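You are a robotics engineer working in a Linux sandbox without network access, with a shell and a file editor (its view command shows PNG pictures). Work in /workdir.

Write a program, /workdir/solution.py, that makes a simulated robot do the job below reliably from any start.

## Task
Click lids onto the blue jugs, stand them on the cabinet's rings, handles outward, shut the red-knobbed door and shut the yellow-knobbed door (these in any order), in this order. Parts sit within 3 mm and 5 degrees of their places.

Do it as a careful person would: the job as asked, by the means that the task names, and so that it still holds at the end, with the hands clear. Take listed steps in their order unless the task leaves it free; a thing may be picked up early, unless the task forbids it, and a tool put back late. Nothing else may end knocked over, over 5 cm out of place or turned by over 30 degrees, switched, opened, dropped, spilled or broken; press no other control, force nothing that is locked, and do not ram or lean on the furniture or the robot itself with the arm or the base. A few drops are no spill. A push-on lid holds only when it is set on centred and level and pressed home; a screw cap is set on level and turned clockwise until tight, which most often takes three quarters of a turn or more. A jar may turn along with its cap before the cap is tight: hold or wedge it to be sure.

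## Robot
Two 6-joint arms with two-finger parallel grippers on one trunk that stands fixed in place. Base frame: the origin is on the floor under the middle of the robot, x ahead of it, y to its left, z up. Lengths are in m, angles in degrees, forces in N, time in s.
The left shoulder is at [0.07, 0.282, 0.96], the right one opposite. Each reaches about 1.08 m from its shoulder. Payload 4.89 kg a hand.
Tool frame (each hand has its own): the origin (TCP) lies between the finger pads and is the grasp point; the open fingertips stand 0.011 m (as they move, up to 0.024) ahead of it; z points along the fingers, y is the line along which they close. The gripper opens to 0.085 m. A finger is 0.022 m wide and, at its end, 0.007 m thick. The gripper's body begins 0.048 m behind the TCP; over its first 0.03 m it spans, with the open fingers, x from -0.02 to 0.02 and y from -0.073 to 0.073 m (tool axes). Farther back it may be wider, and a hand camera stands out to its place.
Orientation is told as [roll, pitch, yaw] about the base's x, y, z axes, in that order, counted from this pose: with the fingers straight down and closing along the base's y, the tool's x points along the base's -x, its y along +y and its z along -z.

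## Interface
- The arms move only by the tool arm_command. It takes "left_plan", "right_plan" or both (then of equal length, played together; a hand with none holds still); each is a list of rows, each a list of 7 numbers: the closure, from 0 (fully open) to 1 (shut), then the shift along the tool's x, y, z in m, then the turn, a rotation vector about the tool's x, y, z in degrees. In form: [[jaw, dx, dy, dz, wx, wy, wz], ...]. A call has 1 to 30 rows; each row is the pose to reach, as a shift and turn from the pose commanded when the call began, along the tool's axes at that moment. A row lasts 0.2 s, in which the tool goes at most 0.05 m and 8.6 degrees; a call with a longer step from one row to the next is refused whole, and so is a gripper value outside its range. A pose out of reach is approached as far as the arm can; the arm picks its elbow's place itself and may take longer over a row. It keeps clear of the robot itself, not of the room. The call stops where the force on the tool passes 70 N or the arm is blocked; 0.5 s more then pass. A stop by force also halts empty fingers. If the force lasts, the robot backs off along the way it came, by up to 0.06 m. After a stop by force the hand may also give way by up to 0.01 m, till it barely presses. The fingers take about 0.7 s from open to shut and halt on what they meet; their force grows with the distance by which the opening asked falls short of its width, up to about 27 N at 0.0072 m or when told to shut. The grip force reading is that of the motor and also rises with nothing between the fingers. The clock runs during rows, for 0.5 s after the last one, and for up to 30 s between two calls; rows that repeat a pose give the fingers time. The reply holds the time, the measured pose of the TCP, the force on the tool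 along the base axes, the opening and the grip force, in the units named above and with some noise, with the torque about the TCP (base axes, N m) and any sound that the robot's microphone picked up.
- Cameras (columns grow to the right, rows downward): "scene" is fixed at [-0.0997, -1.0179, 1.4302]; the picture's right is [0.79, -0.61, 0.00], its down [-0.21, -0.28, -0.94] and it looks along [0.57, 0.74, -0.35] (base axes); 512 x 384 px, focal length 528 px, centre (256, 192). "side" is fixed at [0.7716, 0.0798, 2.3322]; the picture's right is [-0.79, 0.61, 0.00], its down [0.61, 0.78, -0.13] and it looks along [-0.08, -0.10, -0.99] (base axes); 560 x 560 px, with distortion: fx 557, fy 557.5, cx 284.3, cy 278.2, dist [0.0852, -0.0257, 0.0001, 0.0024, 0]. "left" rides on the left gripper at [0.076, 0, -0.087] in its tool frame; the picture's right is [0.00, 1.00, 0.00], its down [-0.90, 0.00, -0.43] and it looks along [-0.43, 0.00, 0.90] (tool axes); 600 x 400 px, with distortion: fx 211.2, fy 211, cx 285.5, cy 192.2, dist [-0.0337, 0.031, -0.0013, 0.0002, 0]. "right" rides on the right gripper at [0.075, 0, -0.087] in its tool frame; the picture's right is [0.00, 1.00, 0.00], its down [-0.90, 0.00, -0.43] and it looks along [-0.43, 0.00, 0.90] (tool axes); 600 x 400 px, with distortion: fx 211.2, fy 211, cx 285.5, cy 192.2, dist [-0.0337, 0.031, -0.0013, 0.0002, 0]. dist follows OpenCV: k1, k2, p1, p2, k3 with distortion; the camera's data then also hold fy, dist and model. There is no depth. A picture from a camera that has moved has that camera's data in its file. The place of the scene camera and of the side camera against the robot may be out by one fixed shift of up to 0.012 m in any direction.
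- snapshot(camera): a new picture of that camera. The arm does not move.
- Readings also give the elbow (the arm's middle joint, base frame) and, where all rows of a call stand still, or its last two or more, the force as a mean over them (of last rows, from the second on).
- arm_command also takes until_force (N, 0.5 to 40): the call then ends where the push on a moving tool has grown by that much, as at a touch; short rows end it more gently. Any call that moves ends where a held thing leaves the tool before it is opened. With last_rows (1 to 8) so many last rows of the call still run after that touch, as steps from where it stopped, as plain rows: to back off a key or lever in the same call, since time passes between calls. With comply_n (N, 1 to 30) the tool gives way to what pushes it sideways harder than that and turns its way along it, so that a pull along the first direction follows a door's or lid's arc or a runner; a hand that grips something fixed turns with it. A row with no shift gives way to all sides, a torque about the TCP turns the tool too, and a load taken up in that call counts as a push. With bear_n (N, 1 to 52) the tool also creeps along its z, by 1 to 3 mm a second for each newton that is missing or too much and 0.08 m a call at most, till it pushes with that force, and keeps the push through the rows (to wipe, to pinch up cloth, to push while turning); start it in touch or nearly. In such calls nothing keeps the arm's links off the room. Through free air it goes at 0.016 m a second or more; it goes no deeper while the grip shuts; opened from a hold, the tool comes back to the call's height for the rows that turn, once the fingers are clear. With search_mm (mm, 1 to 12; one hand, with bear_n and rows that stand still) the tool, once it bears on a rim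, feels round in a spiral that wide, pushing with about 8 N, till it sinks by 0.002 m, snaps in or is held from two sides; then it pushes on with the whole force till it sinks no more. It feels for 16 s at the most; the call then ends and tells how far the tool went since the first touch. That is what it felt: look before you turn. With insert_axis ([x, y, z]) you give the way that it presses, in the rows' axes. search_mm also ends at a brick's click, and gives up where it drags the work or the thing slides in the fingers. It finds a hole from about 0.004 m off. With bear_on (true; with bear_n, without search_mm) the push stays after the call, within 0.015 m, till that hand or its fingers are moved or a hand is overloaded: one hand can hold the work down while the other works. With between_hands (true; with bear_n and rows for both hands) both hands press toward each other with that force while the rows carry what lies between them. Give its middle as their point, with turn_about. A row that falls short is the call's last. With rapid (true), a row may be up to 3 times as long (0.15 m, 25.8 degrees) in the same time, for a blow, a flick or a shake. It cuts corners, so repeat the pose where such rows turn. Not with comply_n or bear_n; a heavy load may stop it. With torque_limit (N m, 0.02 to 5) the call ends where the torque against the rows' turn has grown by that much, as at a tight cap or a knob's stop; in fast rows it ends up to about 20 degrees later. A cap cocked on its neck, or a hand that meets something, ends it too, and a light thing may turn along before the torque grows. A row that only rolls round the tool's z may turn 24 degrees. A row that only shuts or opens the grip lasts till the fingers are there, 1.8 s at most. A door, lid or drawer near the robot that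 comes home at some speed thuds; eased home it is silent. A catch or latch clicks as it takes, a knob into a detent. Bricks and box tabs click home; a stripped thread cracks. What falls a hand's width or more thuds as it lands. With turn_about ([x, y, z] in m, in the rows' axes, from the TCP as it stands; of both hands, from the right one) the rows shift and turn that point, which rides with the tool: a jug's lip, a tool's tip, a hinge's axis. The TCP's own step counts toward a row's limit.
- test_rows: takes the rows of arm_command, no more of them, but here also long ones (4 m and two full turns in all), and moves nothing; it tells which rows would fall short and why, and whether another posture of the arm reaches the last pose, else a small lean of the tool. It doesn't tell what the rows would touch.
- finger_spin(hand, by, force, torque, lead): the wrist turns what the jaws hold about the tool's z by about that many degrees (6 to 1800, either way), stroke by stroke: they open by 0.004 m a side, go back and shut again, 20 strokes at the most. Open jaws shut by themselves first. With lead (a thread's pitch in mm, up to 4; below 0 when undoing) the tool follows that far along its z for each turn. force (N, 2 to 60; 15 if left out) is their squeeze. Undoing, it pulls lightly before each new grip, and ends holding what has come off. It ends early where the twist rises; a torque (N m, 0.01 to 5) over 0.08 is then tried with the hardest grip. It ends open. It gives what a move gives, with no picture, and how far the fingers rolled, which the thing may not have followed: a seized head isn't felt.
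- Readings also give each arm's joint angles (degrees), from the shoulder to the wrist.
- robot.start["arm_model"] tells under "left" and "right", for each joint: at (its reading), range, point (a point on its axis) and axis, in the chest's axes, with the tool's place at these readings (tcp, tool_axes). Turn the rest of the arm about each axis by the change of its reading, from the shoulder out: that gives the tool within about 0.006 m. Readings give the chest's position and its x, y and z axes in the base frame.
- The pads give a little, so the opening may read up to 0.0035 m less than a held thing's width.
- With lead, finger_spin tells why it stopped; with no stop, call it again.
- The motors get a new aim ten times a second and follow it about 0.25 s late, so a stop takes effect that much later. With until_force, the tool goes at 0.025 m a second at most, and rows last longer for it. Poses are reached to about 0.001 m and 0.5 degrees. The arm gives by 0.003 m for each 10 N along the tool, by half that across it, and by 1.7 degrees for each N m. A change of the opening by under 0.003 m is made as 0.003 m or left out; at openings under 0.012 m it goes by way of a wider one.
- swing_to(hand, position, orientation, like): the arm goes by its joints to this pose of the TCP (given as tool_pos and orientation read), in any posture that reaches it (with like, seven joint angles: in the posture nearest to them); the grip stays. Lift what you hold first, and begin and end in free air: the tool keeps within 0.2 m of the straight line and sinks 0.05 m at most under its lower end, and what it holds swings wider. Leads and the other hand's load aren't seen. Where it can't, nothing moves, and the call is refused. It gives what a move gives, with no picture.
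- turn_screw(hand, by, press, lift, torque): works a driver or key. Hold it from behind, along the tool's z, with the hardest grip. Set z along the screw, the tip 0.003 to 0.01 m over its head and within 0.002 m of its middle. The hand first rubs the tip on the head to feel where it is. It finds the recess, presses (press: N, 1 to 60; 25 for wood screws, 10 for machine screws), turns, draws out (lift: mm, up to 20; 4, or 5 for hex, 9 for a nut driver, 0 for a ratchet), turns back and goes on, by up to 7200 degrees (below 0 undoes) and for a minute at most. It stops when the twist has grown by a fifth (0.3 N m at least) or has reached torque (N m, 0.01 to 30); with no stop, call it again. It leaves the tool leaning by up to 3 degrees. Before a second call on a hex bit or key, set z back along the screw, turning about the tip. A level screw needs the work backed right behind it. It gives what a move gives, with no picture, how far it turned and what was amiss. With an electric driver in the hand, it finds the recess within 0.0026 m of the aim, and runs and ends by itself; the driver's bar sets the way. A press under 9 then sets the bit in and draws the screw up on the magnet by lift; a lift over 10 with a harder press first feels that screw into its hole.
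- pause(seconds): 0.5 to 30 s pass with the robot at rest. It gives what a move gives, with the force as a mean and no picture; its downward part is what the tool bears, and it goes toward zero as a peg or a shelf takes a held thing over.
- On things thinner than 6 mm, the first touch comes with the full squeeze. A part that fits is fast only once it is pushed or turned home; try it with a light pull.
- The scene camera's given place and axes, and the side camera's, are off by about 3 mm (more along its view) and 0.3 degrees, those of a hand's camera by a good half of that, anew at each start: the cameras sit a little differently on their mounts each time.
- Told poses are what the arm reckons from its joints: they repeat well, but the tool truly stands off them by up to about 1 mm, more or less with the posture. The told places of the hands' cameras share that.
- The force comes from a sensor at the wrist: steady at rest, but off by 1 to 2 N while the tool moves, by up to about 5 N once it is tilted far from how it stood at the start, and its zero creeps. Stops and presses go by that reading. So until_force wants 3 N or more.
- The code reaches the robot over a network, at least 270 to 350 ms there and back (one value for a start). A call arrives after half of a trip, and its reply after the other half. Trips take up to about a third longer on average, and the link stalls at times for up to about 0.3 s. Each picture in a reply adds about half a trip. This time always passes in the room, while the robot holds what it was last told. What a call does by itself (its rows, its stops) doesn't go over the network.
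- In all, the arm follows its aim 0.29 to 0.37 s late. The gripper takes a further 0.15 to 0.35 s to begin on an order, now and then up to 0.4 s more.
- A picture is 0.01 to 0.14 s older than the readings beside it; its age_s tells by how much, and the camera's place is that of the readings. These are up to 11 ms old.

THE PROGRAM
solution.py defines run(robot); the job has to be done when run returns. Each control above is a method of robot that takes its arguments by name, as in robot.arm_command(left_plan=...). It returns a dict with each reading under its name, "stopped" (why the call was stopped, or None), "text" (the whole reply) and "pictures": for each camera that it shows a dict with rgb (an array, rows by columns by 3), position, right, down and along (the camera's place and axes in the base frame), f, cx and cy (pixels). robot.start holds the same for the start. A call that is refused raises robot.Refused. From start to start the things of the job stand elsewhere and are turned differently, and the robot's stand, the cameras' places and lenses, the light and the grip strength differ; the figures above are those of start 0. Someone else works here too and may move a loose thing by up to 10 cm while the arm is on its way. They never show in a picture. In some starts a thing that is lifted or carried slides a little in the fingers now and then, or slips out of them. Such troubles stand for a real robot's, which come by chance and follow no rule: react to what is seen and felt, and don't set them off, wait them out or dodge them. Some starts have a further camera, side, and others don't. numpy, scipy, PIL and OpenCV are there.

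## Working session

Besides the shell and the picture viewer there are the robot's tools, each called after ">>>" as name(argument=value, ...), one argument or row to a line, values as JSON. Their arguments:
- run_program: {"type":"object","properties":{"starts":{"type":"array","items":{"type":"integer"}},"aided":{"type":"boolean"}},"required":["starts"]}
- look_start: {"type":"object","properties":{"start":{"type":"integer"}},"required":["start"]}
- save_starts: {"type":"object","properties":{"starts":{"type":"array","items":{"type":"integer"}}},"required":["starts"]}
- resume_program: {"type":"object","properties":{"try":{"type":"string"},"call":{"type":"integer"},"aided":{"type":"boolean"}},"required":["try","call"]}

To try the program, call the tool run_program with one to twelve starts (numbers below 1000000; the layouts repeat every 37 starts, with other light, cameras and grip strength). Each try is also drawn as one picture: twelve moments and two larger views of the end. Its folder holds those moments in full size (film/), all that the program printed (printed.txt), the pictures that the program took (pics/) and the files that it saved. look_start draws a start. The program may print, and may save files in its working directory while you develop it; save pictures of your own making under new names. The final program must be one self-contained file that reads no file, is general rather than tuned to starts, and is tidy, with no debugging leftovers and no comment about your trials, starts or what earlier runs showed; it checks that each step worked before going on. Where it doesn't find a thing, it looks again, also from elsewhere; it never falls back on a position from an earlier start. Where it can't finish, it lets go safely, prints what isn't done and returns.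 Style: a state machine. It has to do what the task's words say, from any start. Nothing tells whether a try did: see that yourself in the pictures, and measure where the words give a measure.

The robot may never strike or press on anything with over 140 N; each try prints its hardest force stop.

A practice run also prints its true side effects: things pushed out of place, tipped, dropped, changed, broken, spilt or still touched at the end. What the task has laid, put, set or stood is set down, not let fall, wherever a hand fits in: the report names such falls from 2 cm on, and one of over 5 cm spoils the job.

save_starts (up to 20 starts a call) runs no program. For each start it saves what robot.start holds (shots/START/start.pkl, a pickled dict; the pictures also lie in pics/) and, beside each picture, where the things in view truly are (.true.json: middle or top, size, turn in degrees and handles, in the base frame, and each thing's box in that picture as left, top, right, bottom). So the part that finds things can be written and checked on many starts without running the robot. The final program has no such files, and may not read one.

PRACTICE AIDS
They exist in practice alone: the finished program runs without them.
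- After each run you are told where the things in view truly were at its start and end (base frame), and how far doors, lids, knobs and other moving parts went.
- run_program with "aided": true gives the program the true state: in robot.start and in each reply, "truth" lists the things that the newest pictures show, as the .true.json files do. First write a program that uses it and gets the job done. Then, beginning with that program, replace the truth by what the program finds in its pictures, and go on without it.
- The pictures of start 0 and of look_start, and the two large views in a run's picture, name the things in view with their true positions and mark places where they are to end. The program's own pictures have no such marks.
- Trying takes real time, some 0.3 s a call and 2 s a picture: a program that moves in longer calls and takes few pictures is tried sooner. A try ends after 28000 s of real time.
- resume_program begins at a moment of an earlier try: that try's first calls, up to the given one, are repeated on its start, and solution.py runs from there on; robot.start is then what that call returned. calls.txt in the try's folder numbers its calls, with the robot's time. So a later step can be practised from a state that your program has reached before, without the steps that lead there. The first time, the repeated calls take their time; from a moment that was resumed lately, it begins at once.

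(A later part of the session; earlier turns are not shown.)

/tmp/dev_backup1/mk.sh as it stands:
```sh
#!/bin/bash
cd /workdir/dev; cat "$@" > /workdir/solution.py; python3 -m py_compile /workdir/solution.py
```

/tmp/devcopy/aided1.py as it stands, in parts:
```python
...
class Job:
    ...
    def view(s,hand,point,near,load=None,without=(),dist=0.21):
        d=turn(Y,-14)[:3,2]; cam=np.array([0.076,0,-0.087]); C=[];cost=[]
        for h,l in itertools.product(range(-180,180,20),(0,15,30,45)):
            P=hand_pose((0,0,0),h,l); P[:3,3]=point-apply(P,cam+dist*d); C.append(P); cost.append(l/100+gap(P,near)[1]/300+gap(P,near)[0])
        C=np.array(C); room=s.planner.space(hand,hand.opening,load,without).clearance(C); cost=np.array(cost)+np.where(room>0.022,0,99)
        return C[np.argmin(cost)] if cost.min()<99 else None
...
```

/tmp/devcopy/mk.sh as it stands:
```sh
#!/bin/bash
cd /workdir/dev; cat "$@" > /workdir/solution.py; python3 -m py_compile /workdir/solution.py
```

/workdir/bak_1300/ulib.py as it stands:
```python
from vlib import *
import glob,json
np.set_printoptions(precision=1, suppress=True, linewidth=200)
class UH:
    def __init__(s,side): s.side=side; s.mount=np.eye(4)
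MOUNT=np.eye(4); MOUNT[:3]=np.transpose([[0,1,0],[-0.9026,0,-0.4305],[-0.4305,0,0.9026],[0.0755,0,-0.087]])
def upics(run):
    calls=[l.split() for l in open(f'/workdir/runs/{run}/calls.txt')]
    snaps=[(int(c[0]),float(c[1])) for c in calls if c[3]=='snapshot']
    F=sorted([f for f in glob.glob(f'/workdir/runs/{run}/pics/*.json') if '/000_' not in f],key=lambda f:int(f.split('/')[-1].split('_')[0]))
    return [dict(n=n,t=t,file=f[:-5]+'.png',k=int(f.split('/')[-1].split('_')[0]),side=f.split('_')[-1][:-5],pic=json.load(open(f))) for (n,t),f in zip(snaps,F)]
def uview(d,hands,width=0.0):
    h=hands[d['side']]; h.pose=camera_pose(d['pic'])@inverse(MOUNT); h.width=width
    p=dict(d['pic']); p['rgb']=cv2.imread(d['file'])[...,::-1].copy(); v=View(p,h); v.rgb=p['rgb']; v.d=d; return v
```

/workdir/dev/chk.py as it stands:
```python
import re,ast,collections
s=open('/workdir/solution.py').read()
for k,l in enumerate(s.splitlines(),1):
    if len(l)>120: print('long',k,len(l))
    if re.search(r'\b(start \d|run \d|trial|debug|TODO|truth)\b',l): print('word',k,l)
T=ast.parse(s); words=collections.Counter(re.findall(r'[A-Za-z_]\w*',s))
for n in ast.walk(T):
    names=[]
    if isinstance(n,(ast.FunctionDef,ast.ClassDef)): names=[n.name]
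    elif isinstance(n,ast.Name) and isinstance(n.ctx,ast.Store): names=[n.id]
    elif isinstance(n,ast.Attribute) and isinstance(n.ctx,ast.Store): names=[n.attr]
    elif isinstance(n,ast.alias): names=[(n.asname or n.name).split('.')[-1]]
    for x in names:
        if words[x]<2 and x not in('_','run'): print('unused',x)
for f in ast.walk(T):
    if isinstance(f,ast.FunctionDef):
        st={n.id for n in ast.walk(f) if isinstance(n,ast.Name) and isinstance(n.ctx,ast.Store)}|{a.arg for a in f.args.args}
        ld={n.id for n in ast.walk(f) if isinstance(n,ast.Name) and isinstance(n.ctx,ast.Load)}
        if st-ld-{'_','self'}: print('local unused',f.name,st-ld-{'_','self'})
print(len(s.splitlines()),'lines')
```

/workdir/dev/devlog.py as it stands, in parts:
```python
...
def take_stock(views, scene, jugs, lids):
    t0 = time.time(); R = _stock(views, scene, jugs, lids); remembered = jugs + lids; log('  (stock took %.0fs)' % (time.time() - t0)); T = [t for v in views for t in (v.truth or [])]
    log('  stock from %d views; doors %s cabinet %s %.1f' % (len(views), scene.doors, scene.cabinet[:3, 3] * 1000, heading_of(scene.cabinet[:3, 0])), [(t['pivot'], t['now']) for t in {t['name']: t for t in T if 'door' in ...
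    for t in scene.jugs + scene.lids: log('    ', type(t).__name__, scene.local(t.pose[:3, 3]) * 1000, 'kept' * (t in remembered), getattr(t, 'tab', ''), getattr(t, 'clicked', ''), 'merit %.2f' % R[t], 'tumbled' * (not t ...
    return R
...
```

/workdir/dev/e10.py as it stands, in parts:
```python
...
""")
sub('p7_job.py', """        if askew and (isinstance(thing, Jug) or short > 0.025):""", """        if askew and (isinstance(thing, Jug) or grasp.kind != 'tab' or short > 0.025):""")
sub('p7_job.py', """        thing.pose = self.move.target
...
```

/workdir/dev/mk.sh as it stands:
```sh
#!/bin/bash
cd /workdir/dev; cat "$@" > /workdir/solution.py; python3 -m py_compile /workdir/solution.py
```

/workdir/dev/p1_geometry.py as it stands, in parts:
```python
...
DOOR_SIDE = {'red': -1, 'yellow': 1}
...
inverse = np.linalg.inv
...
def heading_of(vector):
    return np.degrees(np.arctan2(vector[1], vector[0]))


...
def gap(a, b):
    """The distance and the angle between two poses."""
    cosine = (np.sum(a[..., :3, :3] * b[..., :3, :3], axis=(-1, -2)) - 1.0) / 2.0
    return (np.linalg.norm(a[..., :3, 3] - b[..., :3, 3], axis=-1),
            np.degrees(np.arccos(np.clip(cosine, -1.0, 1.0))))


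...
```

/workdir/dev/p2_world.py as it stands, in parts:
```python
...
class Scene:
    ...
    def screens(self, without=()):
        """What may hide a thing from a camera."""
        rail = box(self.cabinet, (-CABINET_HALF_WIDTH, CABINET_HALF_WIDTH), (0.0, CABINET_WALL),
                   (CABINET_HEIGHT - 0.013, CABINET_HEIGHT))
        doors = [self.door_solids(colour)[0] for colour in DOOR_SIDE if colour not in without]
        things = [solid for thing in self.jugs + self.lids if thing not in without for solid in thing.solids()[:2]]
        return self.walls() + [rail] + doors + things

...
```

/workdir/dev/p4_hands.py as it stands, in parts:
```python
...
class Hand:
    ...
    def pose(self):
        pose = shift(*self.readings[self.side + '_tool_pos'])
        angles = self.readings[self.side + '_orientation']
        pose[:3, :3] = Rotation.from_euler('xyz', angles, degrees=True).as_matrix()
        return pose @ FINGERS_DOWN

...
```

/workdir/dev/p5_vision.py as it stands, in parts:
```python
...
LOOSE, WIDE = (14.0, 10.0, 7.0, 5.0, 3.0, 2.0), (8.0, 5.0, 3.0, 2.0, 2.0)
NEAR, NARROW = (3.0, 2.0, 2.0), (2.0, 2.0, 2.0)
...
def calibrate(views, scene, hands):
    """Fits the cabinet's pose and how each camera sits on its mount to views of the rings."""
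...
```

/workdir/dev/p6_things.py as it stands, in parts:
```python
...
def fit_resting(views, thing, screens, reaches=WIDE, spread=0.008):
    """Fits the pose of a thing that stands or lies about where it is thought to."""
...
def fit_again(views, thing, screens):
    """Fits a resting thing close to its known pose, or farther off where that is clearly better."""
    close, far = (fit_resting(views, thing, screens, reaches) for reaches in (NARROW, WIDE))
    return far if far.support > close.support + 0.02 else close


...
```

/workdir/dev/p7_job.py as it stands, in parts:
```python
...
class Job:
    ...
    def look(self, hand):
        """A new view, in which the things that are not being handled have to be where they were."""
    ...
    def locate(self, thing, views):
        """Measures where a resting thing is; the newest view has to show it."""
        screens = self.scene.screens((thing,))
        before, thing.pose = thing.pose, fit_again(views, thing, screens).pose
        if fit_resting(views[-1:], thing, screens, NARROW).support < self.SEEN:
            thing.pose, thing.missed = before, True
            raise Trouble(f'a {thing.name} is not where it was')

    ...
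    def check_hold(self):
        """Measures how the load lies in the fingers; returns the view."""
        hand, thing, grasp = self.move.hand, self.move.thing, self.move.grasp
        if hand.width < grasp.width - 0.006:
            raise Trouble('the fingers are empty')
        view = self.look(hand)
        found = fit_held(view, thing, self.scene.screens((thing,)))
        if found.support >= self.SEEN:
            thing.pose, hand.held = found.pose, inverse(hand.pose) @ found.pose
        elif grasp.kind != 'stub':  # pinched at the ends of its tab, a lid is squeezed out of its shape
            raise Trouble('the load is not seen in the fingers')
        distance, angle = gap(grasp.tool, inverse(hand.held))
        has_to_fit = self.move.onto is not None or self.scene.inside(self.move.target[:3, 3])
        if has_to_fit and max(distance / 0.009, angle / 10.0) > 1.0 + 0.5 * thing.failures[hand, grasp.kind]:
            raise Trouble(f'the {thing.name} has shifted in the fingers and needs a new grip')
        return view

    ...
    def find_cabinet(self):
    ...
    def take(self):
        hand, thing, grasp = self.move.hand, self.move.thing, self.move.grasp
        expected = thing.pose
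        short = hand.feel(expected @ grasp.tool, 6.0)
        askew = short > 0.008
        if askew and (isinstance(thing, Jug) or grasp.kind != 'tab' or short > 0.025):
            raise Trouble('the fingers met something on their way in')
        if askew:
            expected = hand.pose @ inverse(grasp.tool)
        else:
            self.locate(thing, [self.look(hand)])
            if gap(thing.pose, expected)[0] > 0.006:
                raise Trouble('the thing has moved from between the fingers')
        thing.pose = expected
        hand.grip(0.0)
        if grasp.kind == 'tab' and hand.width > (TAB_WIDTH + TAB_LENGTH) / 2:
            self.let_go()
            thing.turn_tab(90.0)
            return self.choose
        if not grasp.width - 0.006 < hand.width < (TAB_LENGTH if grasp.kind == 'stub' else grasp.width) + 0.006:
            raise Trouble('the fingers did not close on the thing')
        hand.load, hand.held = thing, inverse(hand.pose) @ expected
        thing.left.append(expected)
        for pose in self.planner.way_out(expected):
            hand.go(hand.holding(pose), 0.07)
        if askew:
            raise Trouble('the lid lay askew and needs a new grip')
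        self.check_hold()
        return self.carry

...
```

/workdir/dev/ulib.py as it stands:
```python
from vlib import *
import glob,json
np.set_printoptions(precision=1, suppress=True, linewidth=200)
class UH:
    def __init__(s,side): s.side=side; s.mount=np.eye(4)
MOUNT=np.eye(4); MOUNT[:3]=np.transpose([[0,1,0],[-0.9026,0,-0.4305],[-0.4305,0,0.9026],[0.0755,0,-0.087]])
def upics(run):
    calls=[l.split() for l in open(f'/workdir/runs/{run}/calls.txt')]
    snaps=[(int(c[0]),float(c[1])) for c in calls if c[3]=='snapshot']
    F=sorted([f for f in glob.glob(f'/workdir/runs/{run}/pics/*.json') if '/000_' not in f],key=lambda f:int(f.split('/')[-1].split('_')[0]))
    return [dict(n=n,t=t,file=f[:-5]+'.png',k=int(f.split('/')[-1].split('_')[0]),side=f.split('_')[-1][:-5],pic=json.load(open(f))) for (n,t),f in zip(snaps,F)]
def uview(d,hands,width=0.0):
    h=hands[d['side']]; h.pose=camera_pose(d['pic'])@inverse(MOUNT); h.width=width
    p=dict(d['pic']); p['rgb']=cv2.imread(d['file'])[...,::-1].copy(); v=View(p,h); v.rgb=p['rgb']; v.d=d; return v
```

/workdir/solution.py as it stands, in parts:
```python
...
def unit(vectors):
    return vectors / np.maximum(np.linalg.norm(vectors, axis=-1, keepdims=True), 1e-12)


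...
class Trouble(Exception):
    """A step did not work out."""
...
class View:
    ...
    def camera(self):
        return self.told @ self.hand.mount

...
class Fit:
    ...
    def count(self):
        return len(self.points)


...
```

View /workdir/dev/t.png

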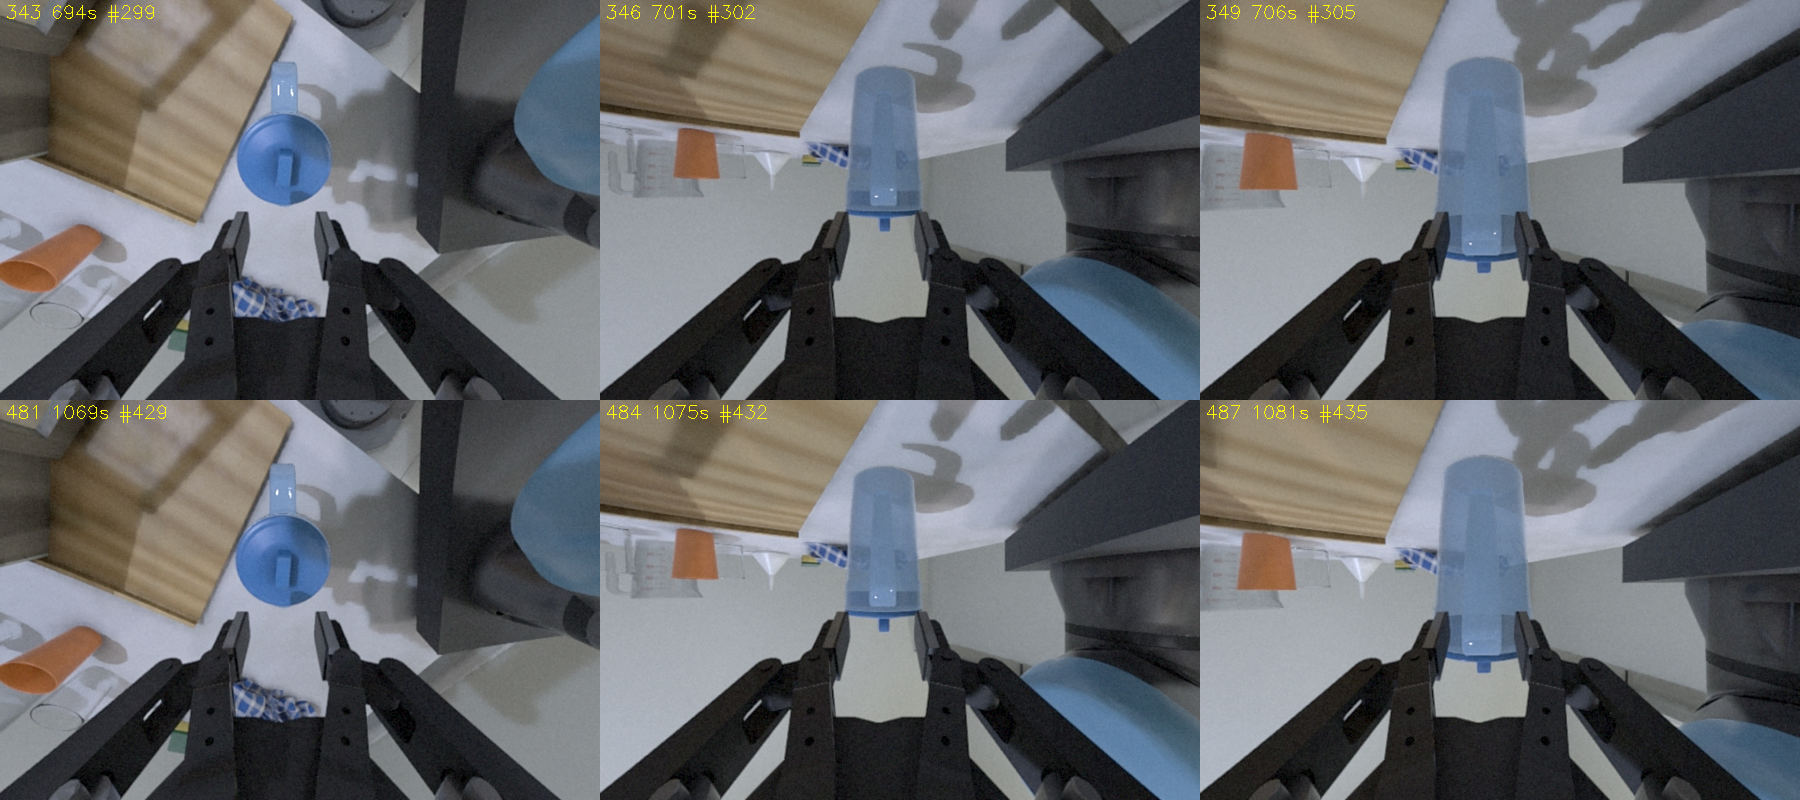

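```bash
cd /workdir; sed -n 1905,1990p solution.py; sed -n 2030,2136p solution.py
```

```text
    return offsets[misfit.argmin()] if misfit.min() < 0.7 else None


# ------------------------------------------------------------------------------- the state machine


class Job:
    """Each state is a method that returns the next state; any Trouble leads to recover."""

    MOST_TROUBLES = 16
    MOST_MOVES = 36
    MOST_STUCK = 7
    SEEN = 0.33  # the least support of a fit that counts as seeing the thing
    GONE = 0.25
    AJAR = 6.0
    CENTRED = 0.0013
    AREAS = ((0.08, -0.11), (0.30, 0.05), (0.45, -0.05), (0.6, 0.03))
    SEAT_OFFSETS = np.r_[np.zeros((1, 3)), circle(0.0016, 0.0, 6)[[0, 3, 1, 4, 2, 5]]]

    def __init__(self, robot):
        readings = dict(robot.start)
        chest = shift(*readings['chest position'])
        chest[:3, :3] = np.transpose(readings['chest axes'])
        self.hands = [Hand(robot, side, readings, chest) for side in ('left', 'right')]
        self.scene = Scene()
        self.planner = Planner(self.scene, self.hands, trunk_solids(chest, [hand.kinematics for hand in self.hands]))
        self.move = None
        self.calibrated = False
        self.shut = set()
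        self.tries = Counter()

    def run(self):
        state = self.find_cabinet
        while state is not None:
            try:
                state = state()
            except Trouble as trouble:
                print(f'{state.__name__}: {trouble}')
                self.tries['trouble'] += 1
                state = self.recover if self.tries['trouble'] < self.MOST_TROUBLES else self.finish

    # ----- steps that several states share

    def reach(self, hand, goal):
        """Parks the other hand and takes this one to the goal; False if there is no way to it."""
        for other in self.hands:
            if other is not hand and not other.parked:
                if not other.follow(self.planner.route(other, other.park)):
                    raise Trouble(f'the {other.side} arm has no way out')
        return hand.follow(self.planner.route(hand, goal))

    def travel(self, hand, goal):
        if not self.reach(hand, goal):
            raise Trouble(f'there is no way for the {hand.side} arm')

    def look(self, hand):
        """A new view, in which the things that are not being handled have to be where they were."""
        view = hand.look()
        handled = () if self.move is None else (self.move.thing, self.move.onto)
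        arms = [solid for other in self.hands if other is not hand for solid in other.kinematics.solids(other.pose)]
        loose = self.scene.lids + [jug for jug in self.scene.jugs if not jug.placed]
        for thing in loose if self.scene.surveyed else ():
            near = np.linalg.norm(thing.middle - view.camera[:3, 3]) < 0.5
            if thing not in handled and near and view.sees(thing.middle + circle(0.02, 0.0, 4)).all():
                found = fit_resting([view], thing, self.scene.screens((thing,)) + arms, NEAR)
                if found.count > 50 and found.support < self.GONE:
                    thing.missed = True
                    raise Trouble(f'a {thing.name} nearby has left its place')
        return view

    def look_from(self, hand, poses):
        """The view from the first of the poses that the hand gets to, in a list; empty if it gets to none."""
        with contextlib.suppress(Shortfall):
            if not any(self.reach(hand, pose) for pose in poses[:4]):
                return []
        return [self.look(hand)]

    def close_looks(self, thing):
        """Views of a thing from near by and from two sides, by the hand that is nearer to it."""
        hand = min(self.hands, key=lambda hand: np.linalg.norm(hand.kinematics.base - thing.middle))
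        away = heading_of(thing.middle - hand.kinematics.base)
        return [view for side in (50.0, -50.0) for view in self.look_from(hand, self.planner.viewpoints(
            hand, thing.middle + circle(0.045, 0.0, 8), 0.3, 20.0, away + side, without=(thing,)))]

    def locate(self, thing, views):
        """Measures where a resting thing is; the newest view has to show it."""
            raise Trouble(f'the {hand.load.name} does not come down to its place')

    def let_go(self):
        """Opens the fingers and draws the hand back."""
        hand = self.move.hand
        hand.load = None
        hand.grip(self.move.grasp.opening)
        hand.go(hand.aim @ shift(z=-Planner.WAY_IN), 0.1)

    def doors_in_the_way(self):
        return [colour for colour, angle in self.scene.doors.items() if self.scene.free_swing(colour) > angle + 10.0]

    def swing_door(self, colour, angle):
        """Pushes a door round with shut fingertips; returns the hand and whether it was stopped on the way."""
        for hand, poses in self.planner.door_sweeps(colour, angle)[:10]:
            hand.grip(0.0)
            if self.reach(hand, shift(z=Planner.WAY_IN) @ poses[0]):
                if hand.feel(poses[0], 5.0) > 0.008:
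                    raise Trouble(f'the fingers met something beside the {colour}-knobbed door')
                return hand, hand.send(poses[1:], until_force=12.0)
        raise Trouble(f'the {colour}-knobbed door is out of reach')

    def check_door(self, hand, colour):
        """Takes a look at a door's knob to see how the door stands."""
        knob = apply(self.scene.door_frame(colour), KNOB) + circle(0.02, 0.0, 4)
        self.read_doors(self.look_from(hand, self.planner.viewpoints(
            hand, knob, 0.27, 28.0, heading_of(self.scene.cabinet[:3, 1]), hand.aim, (colour,))))

    def leave_door_at(self, colour, angle):
        hand, touched = self.swing_door(colour, angle)
        hand.go(shift(z=Planner.WAY_IN) @ hand.aim, 0.1)
        self.scene.doors[colour] = angle
        self.shut.discard(colour)
        self.check_door(hand, colour)
        if touched or abs(self.scene.doors[colour] - angle) > 8.0:
            raise Trouble(f'the {colour}-knobbed door did not swing as far as it should')

    def ring_as_seen(self, view):
        """The pose of the jug on the ring that it is bound for, by the rings that a view shows."""
        return cabinet_as_seen([view], self.scene) @ inverse(self.scene.cabinet) @ self.move.target

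    def on_ring(self, jug):
        """Whether a jug is to be left as it stands: squarely on a ring, or near it after many tries."""
        off = inverse(self.scene.nearest_ring(jug)) @ jug.pose
        distance, angle = np.hypot(*off[:2, 3]), abs(heading_of(off[:3, 0]))
        if distance < 0.004 and angle < 4.5:
            return True
        if jug.failures['ring'] < 3 or distance > 0.012 or angle > 15.0:
            return False
        print(f'A jug seems to stand {1000 * distance:.0f} mm and {angle:.0f} degrees off its place.')
        return True

    # ----- states

    def find_cabinet(self):
        for heading, lean in ((-15.0, 28.0), (15.0, 20.0), (-45.0, 20.0), (-15.0, 40.0)):
            views = []
            for hand in self.hands:
                hand.grip(0.0)
                pose = hand_pose((0.52, 0.24 * hand.outward, 1.2), heading * hand.outward, lean)
                views += self.look_from(hand, [pose])
            self.scene.cabinet = find_cabinet(views) if views else None
            if self.scene.cabinet is not None:
                self.read_doors(views)
                return self.survey
        return self.finish

    def survey(self):
        """Looks over the table from above, from further sides as long as a jug or a lid is missing."""
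        scene, views = self.scene, []
        jugs, lids = scene.jugs + scene.lost, scene.lids
        scene.jugs, scene.lids, scene.surveyed = [], [], False
        rings = np.concatenate([apply(scene.ring(index), circle(0.045, 0.0, 6)) for index in range(JUG_COUNT)])
        inward = heading_of(scene.cabinet[:3, 1])
        for swing, tilt, spread in ((0.0, 34.0, 1.0), (60.0, 20.0, 1.15), (-60.0, 45.0, 0.85)):
            for hand in self.hands:
                hand.grip(0.0)
                sights = [] if self.calibrated else [(rings, 0.47, 64.0, inward), (rings, 0.42, 34.0, 70.0),
                                                     (rings, 0.42, 34.0, -70.0)]
                for x, y in self.AREAS:
                    area = np.r_[circle(0.07, 0.02, 6), circle(0.07, 0.1, 6)] + (-hand.outward * spread * x, y, 0.0)
                    sights.append((apply(scene.cabinet, area), 0.43, tilt, inward + swing))
                for sight in sights:
                    views += self.look_from(hand, self.planner.viewpoints(hand, *sight))
            if not self.calibrated:
                self.calibrated = calibrate(views, scene, self.hands).support > self.SEEN
            self.read_doors(views)
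            merits = take_stock(views, scene, jugs, lids)
            doubtful = [thing for thing, merit in merits.items()
                        if thing not in jugs + lids and (merit < SURE or not thing.upright)]
            if doubtful:
                views += [view for thing in doubtful for view in self.close_looks(thing)]
                merits = take_stock(views, scene, jugs, lids)
            sure = [thing for thing, merit in merits.items() if merit > SURE]
            if len(sure) + sum(jug.clicked for jug in scene.jugs) == 2 * JUG_COUNT:
                break
        scene.surveyed, cabinet = True, cabinet_as_seen(views, scene)
        if gap(cabinet, scene.cabinet)[0] > 0.002:
            scene.cabinet = cabinet
        return self.choose

    def choose(self):
        if sum(jug.placed for jug in self.scene.jugs) == JUG_COUNT:
            return self.inspect
        self.move = None
        if self.doors_in_the_way() and self.tries['open'] < 4:
            return self.open_door
```

```bash
cd /workdir; grep -n "^class View" -A75 solution.py; grep -n "^def fit(" -B22 -A60 solution.py; grep -n "^def calibrate" -A40 solution.py; cat dev/lib.py
```

```text
1260:class View:
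1261-    """A picture of a hand camera, with the hand's state when it was taken."""
1262-
1263-    def __init__(self, picture, hand):
1264-        self.hand, self.tool = hand, hand.pose
1265-        self.told = camera_pose(picture)
1266-        self.focal = np.array([picture['f'], picture.get('fy', picture['f'])])
1267-        self.centre = np.array([picture['cx'], picture['cy']])
1268-        self.distortion = picture.get('dist', np.zeros(5))
1269-        self.free = self.past_gripper(picture['rgb'].shape[:2], hand.width)
1270-        rgb = cv2.GaussianBlur(picture['rgb'].astype(np.float32), (0, 0), 0.7)
1271-        red, green, blue = cv2.split(rgb / colour_cast(rgb[self.free > 0.0]))
1272-        total = red + green + blue + 30.0
1273-        self.blue = (green + blue - 2.0 * red) / total
1274-        self.crisp = (green + blue - 2.0 * red) / cv2.GaussianBlur(total, (0, 0), 5.0)
1275-        self.colours = {'red': (red - green) / total, 'yellow': (green - blue) / total}
1276-        self.light = np.log(total)
1277-
1278-    @property
1279-    def camera(self):
1280-        return self.told @ self.hand.mount
1281-
1282-    def project(self, points):
1283-        return self.pixels(apply(inverse(self.camera), points))
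1284-
1285-    def pixels(self, points):
1286-        """Where points in the camera's frame lie in the picture."""
1287-        x, y = (np.clip(points[..., k] / np.maximum(points[..., 2], 1e-3), -2.0, 2.0) for k in (0, 1))
1288-        k1, k2, p1, p2, k3 = self.distortion
1289-        square = x * x + y * y
1290-        radial = np.maximum(1.0 + square * (k1 + square * (k2 + square * k3)), 0.8) + 2.0 * (p1 * y + p2 * x)
1291-        return self.centre + self.focal * np.stack([x * radial + p2 * square, y * radial + p1 * square], -1)
1292-
1293-    def past_gripper(self, size, opening):
1294-        """1 where the picture shows the room, 0 where the gripper is in the way."""
1295-        free = np.zeros(size, np.float32)
1296-        free[3:-3, 3:-3] = 1.0
1297-        for part in gripper_parts(opening):
1298-            corners = self.pixels(apply(inverse(self.camera) @ self.tool, part))
1299-            cv2.fillConvexPoly(free, cv2.convexHull(corners.round().astype(np.int32)), 0.0)
1300-        return cv2.erode(free, np.ones((9, 9), np.uint8))
1301-
1302-    @staticmethod
1303-    def sample(image, pixels):
1304-        return ndimage.map_coordinates(image, [pixels[..., 1], pixels[..., 0]], order=1)
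1305-
1306-    def sees(self, points, screens=()):
1307-        """Which of the points are in the picture and hidden by neither the gripper nor the screens."""
1308-        return (self.sample(self.free, self.project(points)) > 0.99) & ~hidden(self.camera[:3, 3], points, screens)
1309-
1310-    def edges(self, pixels, normals, lines, reach):
1311-        """How far along each normal, within reach pixels, the blue ends or (lines) peaks, and how sharply."""
1312-        steps = np.arange(-reach - 3.0, reach + 3.1, 0.5)
1313-        profile = self.sample(self.blue if reach > 2.0 else self.crisp,
1314-                              pixels[:, None] + steps[:, None] * normals[:, None])
1315-        fall = np.where(lines[:, None], profile[:, 5:-5] - (profile[:, :-10] + profile[:, 10:]) / 2,
1316-                        profile[:, 3:-7] - profile[:, 7:-3])
1317-        steps = steps[5:-5]
1318-        peaks = (fall[:, 1:-1] >= fall[:, :-2]) & (fall[:, 1:-1] > fall[:, 2:])
1319-        merit = peaks * np.sqrt(np.maximum(fall[:, 1:-1], 0.0)) * np.exp(-0.5 * (steps[1:-1] / reach) ** 2)
1320-        rows, best = np.arange(len(pixels)), merit.argmax(axis=1) + 1
1321-        before, peak, after = (fall[rows, best + k] for k in (-1, 0, 1))
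1322-        fine = np.clip((after - before) / np.maximum(4.0 * peak - 2.0 * (before + after), 1e-9), -0.5, 0.5)
1323-        return steps[best] + 0.5 * fine, peak * (merit.max(axis=1) > 0.0)
1324-
1325-
1326-def colour_cast(colours):
1327-    """The tint of the nearly grey ones among the colours."""
1328-    tints = colours / (colours.mean(axis=1, keepdims=True) + 1.0)
1329-    return np.median(tints[np.ptp(tints, axis=1) <= max(0.25, np.ptp(tints, axis=1).min())], axis=0) + 1e-6
1330-
1331-
1332-def camera_pose(picture):
1333-    pose = np.eye(4)
1334-    pose[:3] = np.transpose([picture[key] for key in ('right', 'down', 'along', 'position')])
1335-    return pose
1403-    """The outward normals of a convex polygon, from its tangents at the corners."""
1404-    normals = unit(tangents[:, ::-1] * [1.0, -1.0])
1405-    return normals * np.sign(np.sum(normals * (corners - corners.mean(axis=0))))
1406-
1407-
1408-@dataclass
1409-class Fit:
1410-    pose: np.ndarray
1411-    values: np.ndarray
1412-    support: float  # the share of the outline in view that lies on an edge
1413-    points: np.ndarray  # of the outline in view, in the thing's frame
1414-
1415-    @property
1416-    def count(self):
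1417-        return len(self.points)
1418-
1419-
1420-# How many pixels from the outline the rounds of a fit look for edges.
1421-LOOSE, WIDE = (14.0, 10.0, 7.0, 5.0, 3.0, 2.0), (8.0, 5.0, 3.0, 2.0, 2.0)
1422-NEAR, NARROW = (3.0, 2.0, 2.0), (2.0, 2.0, 2.0)
1423-
1424-
1425:def fit(views, shape, pose_of, spread, screens=(), reaches=WIDE):
1426-    """Finds the values, expected to lie within their spread, for which the shape at
1427-    pose_of(values, view) has its outline on the edges in the views."""
1428-    spread, values = np.array(spread), np.zeros(len(spread))
1429-    for reach in reaches:
1430-        rows = []
1431-        for view in views:
1432-            pose = pose_of(values, view)
1433-            points, normals, lines = shape.outline(view, pose)
1434-            seen = view.sees(apply(pose, points), screens)
1435-            if seen.sum() >= 5:
1436-                points, normals, lines = points[seen], normals[seen], lines[seen]
1437-                varied = np.array([pose] + [pose_of(values + step, view) for step in np.diag(spread) / 100.0])
1438-                pixels, *shifted = view.project(apply(varied, points))
1439-                slopes = 100.0 * np.sum((shifted - pixels) * normals, axis=-1)
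1440-                rows.append((*view.edges(pixels, normals, lines, reach),
1441-                             np.transpose([*slopes, shape.haze * ~lines]), points))
1442-        if not rows:
1443-            return Fit(pose_of(values, None), values, 0.0, np.zeros((0, 3)))
1444-        offsets, strengths, slopes, points = (np.concatenate(column) for column in zip(*rows))
1445-        misses = offsets
1446-        for scale in np.linspace(reach, reach / 3.0, 6):
1447-            weights = np.clip(strengths / 0.06, 0.0, 1.0) ** 2 / (1.0 + (misses / scale) ** 2) ** 2 * 2.0 / reach
1448-            step = np.linalg.solve((slopes.T * weights) @ slopes + np.eye(len(values) + 1),
1449-                                   (slopes.T * weights) @ offsets - np.r_[values / spread, 0.0])
1450-            misses = offsets - slopes @ step
1451-        values = values + step[:-1] * spread
1452-    on_edge = np.clip(strengths / 0.04, 0.0, 1.0) * np.exp(-0.5 * (misses / 0.9) ** 2)
1453-    return Fit(pose_of(values, None), values, float(on_edge.mean()), points)
1454-
1455-
1456-def slid(pose, values):
1457-    """A pose after a shift in x, y, z and a turn (rad) about the upright through its origin."""
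1458-    return shift(*pose[:3, 3] + values[:3]) @ nudge([0, 0, 0, 0, 0, values[3]]) @ shift(*-pose[:3, 3]) @ pose
1459-
1460-
1461-RINGS = Shape([], [circle(RING_RADIUS, CABINET_FLOOR) + (x, y, 0.0) for x, y in RING_SPOTS])
1462-
1463-
1464-def ring_filter(radius, step, width):
1465-    """Weights that respond to a thin circle on a grid."""
1466-    reach = int((radius + 4 * width) / step)
1467-    across = (np.hypot(*np.mgrid[-reach:reach + 1, -reach:reach + 1]) * step - radius) / width
1468-    on, beside = np.exp(-across ** 2 / 2), np.exp(-(abs(across) - 2.5) ** 2 / 2)
1469-    return on / on.sum() - beside / beside.sum()
1470-
1471-
1472-def find_cabinet(views):
1473-    """The cabinet's pose, from the row of rings on its floor; None if the views don't show it."""
1474-    step, corner = 0.004, np.array([0.35, -0.65])
1475-    grid = corner + np.moveaxis(np.mgrid[:230, :325], 0, -1) * step
1476-    lines = [cv2.morphologyEx(view.blue, cv2.MORPH_TOPHAT, np.ones((7, 7))).clip(0.0, 0.12) * view.free
1477-             for view in views]
1478-    headings = np.arange(0.0, 180.0, 1.0)
1479-    row = np.stack([np.cos(np.radians(headings)), np.sin(np.radians(headings))]) * RING_SPOTS[2, 0] / step
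1480-    guesses = []
1481-    for height in np.arange(0.55, 0.9, 0.01):
1482-        points = np.dstack([grid, np.full(grid.shape[:2], height)])
1483-        votes = sum(view.sample(line, view.project(points)) for view, line in zip(views, lines))
1484-        votes = cv2.filter2D(votes, -1, ring_filter(RING_RADIUS, step, step))
1485-        peaks = np.argwhere(votes == ndimage.maximum_filter(votes, 9))
1500:def calibrate(views, scene, hands):
1501-    """Fits the cabinet's pose and how each camera sits on its mount to views of the rings."""
1502-    def pose_of(values, view):
1503-        pose = slid(scene.cabinet, values)
1504-        if view is None:
1505-            return pose
1506-        first = 4 + 6 * hands.index(view.hand)
1507-        return view.camera @ inverse(view.camera @ nudge(values[first:first + 6])) @ pose
1508-
1509-    found = fit(views, RINGS, pose_of, [0.01, 0.01, 0.01, 0.03] + ([0.0008] * 3 + [0.0013] * 3) * len(hands),
1510-                scene.screens(), (5.0, 3.0, 2.0, 2.0))
1511-    scene.cabinet = found.pose
1512-    for hand, values in zip(hands, found.values[4:].reshape(-1, 6)):
1513-        hand.mount = hand.mount @ nudge(values)
1514-    return found
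1515-
1516-
1517-# --------------------------------------------------------------------------- finding jugs and lids
1518-
1519-
1520-def lathe(*profile):
1521-    return np.concatenate([circle(radius, height) for radius, height in profile])
1522-
1523-
1524-def mouth(radius, height):
1525-    """A circle drawn out to a spout opposite the handle."""
1526-    points = circle(1.0, 0.0, 72)
1527-    off_spout = np.degrees(np.arccos(-points[:, 0]))
1528-    return points * (radius + 0.0045 * np.maximum(1.0 - off_spout / 30.0, 0.0) ** 1.5)[:, None] + height * Z
1529-
1530-
1531-def jug_parts():
1532-    along = unit(np.gradient(HANDLE[:, :2], axis=0))
1533-    corners = [(out * a, side * b) for a, b in ((0.5, 0.3), (0.225, 0.5)) for out in (1, -1) for side in (1, -1)]
1534-    sections = [[(r + out * thick * up, side * wide, h - out * thick * ahead) for out, side in corners]
1535-                for (r, h, thick, wide), (ahead, up) in zip(HANDLE, along)]
1536-    return [lathe((JUG_FOOT_RADIUS, 0.0), (0.0366, 0.004), (0.0429, 0.12)),
1537-            np.r_[lathe((0.0429, 0.118), (0.0443, 0.121)), mouth(JUG_RIM_RADIUS, JUG_HEIGHT)],
1538-            *(np.array(a + b) for a, b in zip(sections, sections[1:]))]
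1539-
1540-
import glob
exec(''.join(open(f).read() for f in sorted(glob.glob('/workdir/dev/p[0-9]_*.py')))+open('/workdir/dev/truth.py').read())
from common import *
```

```bash
cd /workdir/dev; grep -n "^class Thing" -A45 p2_world.py p*.py | head -5; grep -n "^class Jug" -A25 /workdir/solution.py; grep -n "^class Thing" -A40 /workdir/solution.py; grep -n "^def take_stock" -A45 /workdir/solution.py
```

```text
237:class Jug:
238-    pose: np.ndarray
239-    tab: float = None  # the turn of its lid's tab from the handle; None without a lid
240-    clicked: bool = False
241-    placed: bool = False
242-    failures: Counter = field(default_factory=Counter)
243-    left: list = field(default_factory=list)
244-    missed: bool = False
245-    name = 'jug'
246-
247-    @property
248-    def upright(self):
249-        return tilt_of(self.pose) < 30.0
250-
251-    @property
252-    def lidded(self):
253-        return self.tab is not None
254-
255-    @property
256-    def middle(self):
257-        return apply(self.pose, [0.0, 0.0, JUG_HEIGHT / 2])
258-
259-    def turn_tab(self, degrees):
260-        self.tab = (self.tab or 0.0) + degrees
261-
262-    def seat(self):
1850:def take_stock(views, scene, jugs, lids):
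1851-    """Puts the jugs and lids that the views show into the scene, with what is known of the remembered ones;
1852-    returns the merit of each."""
1853-    scene.jugs, scene.lids = [], []
1854-    merits = dict([*resting_things(views, scene), *unmoved_things(views, scene, jugs + lids)])
1855-    scene.jugs = likeliest(merits, Jug, SURE + 0.05, scene)
1856-    if len(scene.jugs) < JUG_COUNT:
1857-        merits.update(tumbled_jugs(views, scene))
1858-        scene.jugs = likeliest(merits, Jug, LIKELY, scene)
1859-    looking_bare = [jug for jug in scene.jugs if not jug.lidded]
1860-    scene.lost = inherit(scene.jugs, jugs)
1861-    for jug in scene.jugs:
1862-        jug.tab = jug.tab if jug.clicked else None
1863-    scene.lids = [lid for lid in likeliest(merits, Lid, SURE + 0.3, scene) if lid.upright]
1864-    merits.update(tumbled_lids(views, scene))
1865-    if len(likeliest(merits, Lid, SURE, scene)) + sum(jug.clicked for jug in jugs) > JUG_COUNT:
1866-        for jug in looking_bare:
1867-            jug.tab, jug.clicked = None, False
1868-    scene.lids = likeliest(merits, Lid, LIKELY, scene)[:JUG_COUNT - sum(jug.clicked for jug in scene.jugs)]
1869-    inherit(scene.lids, lids)
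1870-    return {thing: merits[thing] for thing in scene.jugs + scene.lids}
1871-
1872-
1873-def cabinet_as_seen(views, scene):
1874-    """The pose of the cabinet, which a push may have shifted, by the rings that the views show."""
1875-    found = fit(views, RINGS, lambda values, _: slid(scene.cabinet, values), (0.005, 0.005, 0.0003, 0.005),
1876-                scene.screens())
1877-    return found.pose if found.support > 0.4 and found.count >= 20 else scene.cabinet
1878-
1879-
1880-def foot_offset(view, ring):
1881-    """Where a jug's foot stands in the frame of its ring, by the gap that shows between the foot
1882-    and the ring's line; None if the view doesn't show that."""
1883-    radii, gaps = np.arange(0.025, 0.052, 0.0004), np.arange(0.0, 0.0125, 0.0002)
1884-    line = RING_RADIUS + np.arange(-0.003, 0.0031, 0.0002)[:, None, None]
1885-    foot, inner, outer = line - gaps[:, None], line - RING_LINE / 2, line + RING_LINE / 2
1886-    centred_gap, blur = RING_RADIUS - JUG_FOOT_RADIUS + 0.0006, 1.1
1887-    offsets = np.mgrid[-0.005:0.0051:0.0001, -0.005:0.0051:0.0001].reshape(2, -1).T
1888-    misfits = []
1889-    for way in circle(1.0, 0.0, 90)[np.arange(-16, 17)]:
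1890-        points = apply(ring, way * radii[:, None])
1891-        if not view.sees(points).all():
1892-            continue
1893-        pixels = view.project(points)
1894-        beside = view.project(apply(ring, way * radii[0] + 0.001 * np.cross(Z, way)))
1895-        width = blur * np.ptp(radii) / abs(np.linalg.det([pixels[-1] - pixels[0], unit(beside - pixels[0])]))
```

```bash
cd /workdir/dev; cat > r338.py <<'E'
from ulib import *
P=upics('038_start338'); H={k:UH(k) for k in ('left','right')}
D={d['k']:d for d in P}
first=[uview(d,H) for d in P if d['t']<100]
S=Scene(); S.cabinet=find_cabinet(first[:2]); print('cab',S.cabinet[:3,3]*1000)
for c in DOOR_SIDE: S.doors[c]=112.0
print(calibrate(first,S,list(H.values())).support)
sv=[uview(d,H) for d in P if 725<d['t']<762]
take_stock(sv,S,[],[])
for j in S.jugs: print(j.pose[:3,3]*1000,heading_of(j.pose[:3,0]),j.tab)
jug=min(S.jugs,key=lambda j:j.pose[0,3]); p0=jug.pose.copy()
for ks in ((343,346,349),(378,381,385),(412,415,419),(447,450,453),(481,484,487)):
    jug.pose=p0.copy(); a,b,c=[uview(D[k],H,0.055) for k in ks]; sc=S.screens((jug,))
    jug.pose=fit_again([a],jug,sc).pose; jug.pose=fit_again([a,b],jug,sc).pose; e=jug.pose.copy()
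    print('expected',e[:3,3]*1000,'%.1f'%heading_of(e[:3,0]))
    for nm,R in (('narrow',NARROW),('wide',WIDE)):
        f=fit_resting([c],jug,sc,R); print('   ',nm,'%.2f'%f.support,f.count,'in jug frame',(inverse(e)@f.pose)[:3,3]*1000,'tool',c.tool[:3,:3].T@(f.pose[:3,3]-e[:3,3])*1000,'%.1f'%gap(e,f.pose)[1])
E
python3 r338.py
```

```text
cab [755.7  17.6 713.7]
0.905862447212937
[354.2 320.1 708.7] -104.9919560207586 None
[892.1   3.2 730.2] -134.17548986076454 None
[812.1  82.2 730.2] -135.9061152133513 None
expected [354.9 319.9 708.7] -104.9
    narrow 0.53 171 in jug frame [-6.2 -0.1  0. ] tool [-2.6  0.1  5.6] 0.8
    wide 0.46 174 in jug frame [-1.8  0.1  0. ] tool [-0.8 -0.1  1.7] 1.3
expected [355.  320.  708.7] -105.0
    narrow 0.53 169 in jug frame [-6.  -0.2  0. ] tool [-2.5  0.2  5.4] 0.3
    wide 0.44 177 in jug frame [-1.3 -0.   0. ] tool [-0.6  0.   1.2] 1.7
expected [354.8 319.8 708.7] -104.9
    narrow 0.51 167 in jug frame [-6.2 -0.3  0. ] tool [-2.7  0.3  5.6] 0.8
    wide 0.41 174 in jug frame [-2.   0.1  0. ] tool [-0.9 -0.1  1.8] 2.1
expected [355.1 320.  708.7] -104.9
    narrow 0.52 167 in jug frame [-5.7 -0.3  0. ] tool [-2.4  0.3  5.2] 0.9
    wide 0.47 173 in jug frame [-1.1 -0.1  0. ] tool [-0.5  0.1  1. ] 0.1
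expected [354.9 320.4 708.7] -104.9
    narrow 0.53 170 in jug frame [-5.7 -0.3  0. ] tool [-2.4  0.3  5.2] 0.2
    wide 0.46 175 in jug frame [-0.9 -0.2  0. ] tool [-0.4  0.2  0.8] 2.9
```

```bash
cd /workdir/dev; rm -rf /workdir/bak_1815; mkdir /workdir/bak_1815; cp p[1-7]_*.py /workdir/solution.py /workdir/bak_1815/; python3 - <<'E'
f='p7_job.py'; s=open(f).read()
old="""            self.locate(thing, [self.look(hand)])
            if gap(thing.pose, expected)[0] > 0.006:
                raise Trouble('the thing has moved from between the fingers')
"""
new="""            view = self.look(hand)
            self.locate(thing, [view])
            moved, sight = (thing.pose - expected)[:3, 3], unit(thing.middle - view.camera[:3, 3])
            if np.linalg.norm(moved - 0.5 * (moved @ sight) * sight) > 0.006:  # one view tells depth less well
                raise Trouble('the thing has moved from between the fingers')
"""
assert s.count(old)==1; open(f,'w').write(s.replace(old,new))
E
./mk.sh p[1-7]_*.py; python3 chk.py; diff /workdir/bak_1815/solution.py /workdir/solution.py; grep -n "^def unit" -A4 /workdir/solution.py
```

```text
2412 lines
2180,2181c2180,2183
<             self.locate(thing, [self.look(hand)])
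<             if gap(thing.pose, expected)[0] > 0.006:
---
>             view = self.look(hand)
>             self.locate(thing, [view])
>             moved, sight = (thing.pose - expected)[:3, 3], unit(thing.middle - view.camera[:3, 3])
>             if np.linalg.norm(moved - 0.5 * (moved @ sight) * sight) > 0.006:  # one view tells depth less well
103:def unit(vectors):
104-    return vectors / np.maximum(np.linalg.norm(vectors, axis=-1, keepdims=True), 1e-12)
105-
106-
107-def wrap(degrees):
```

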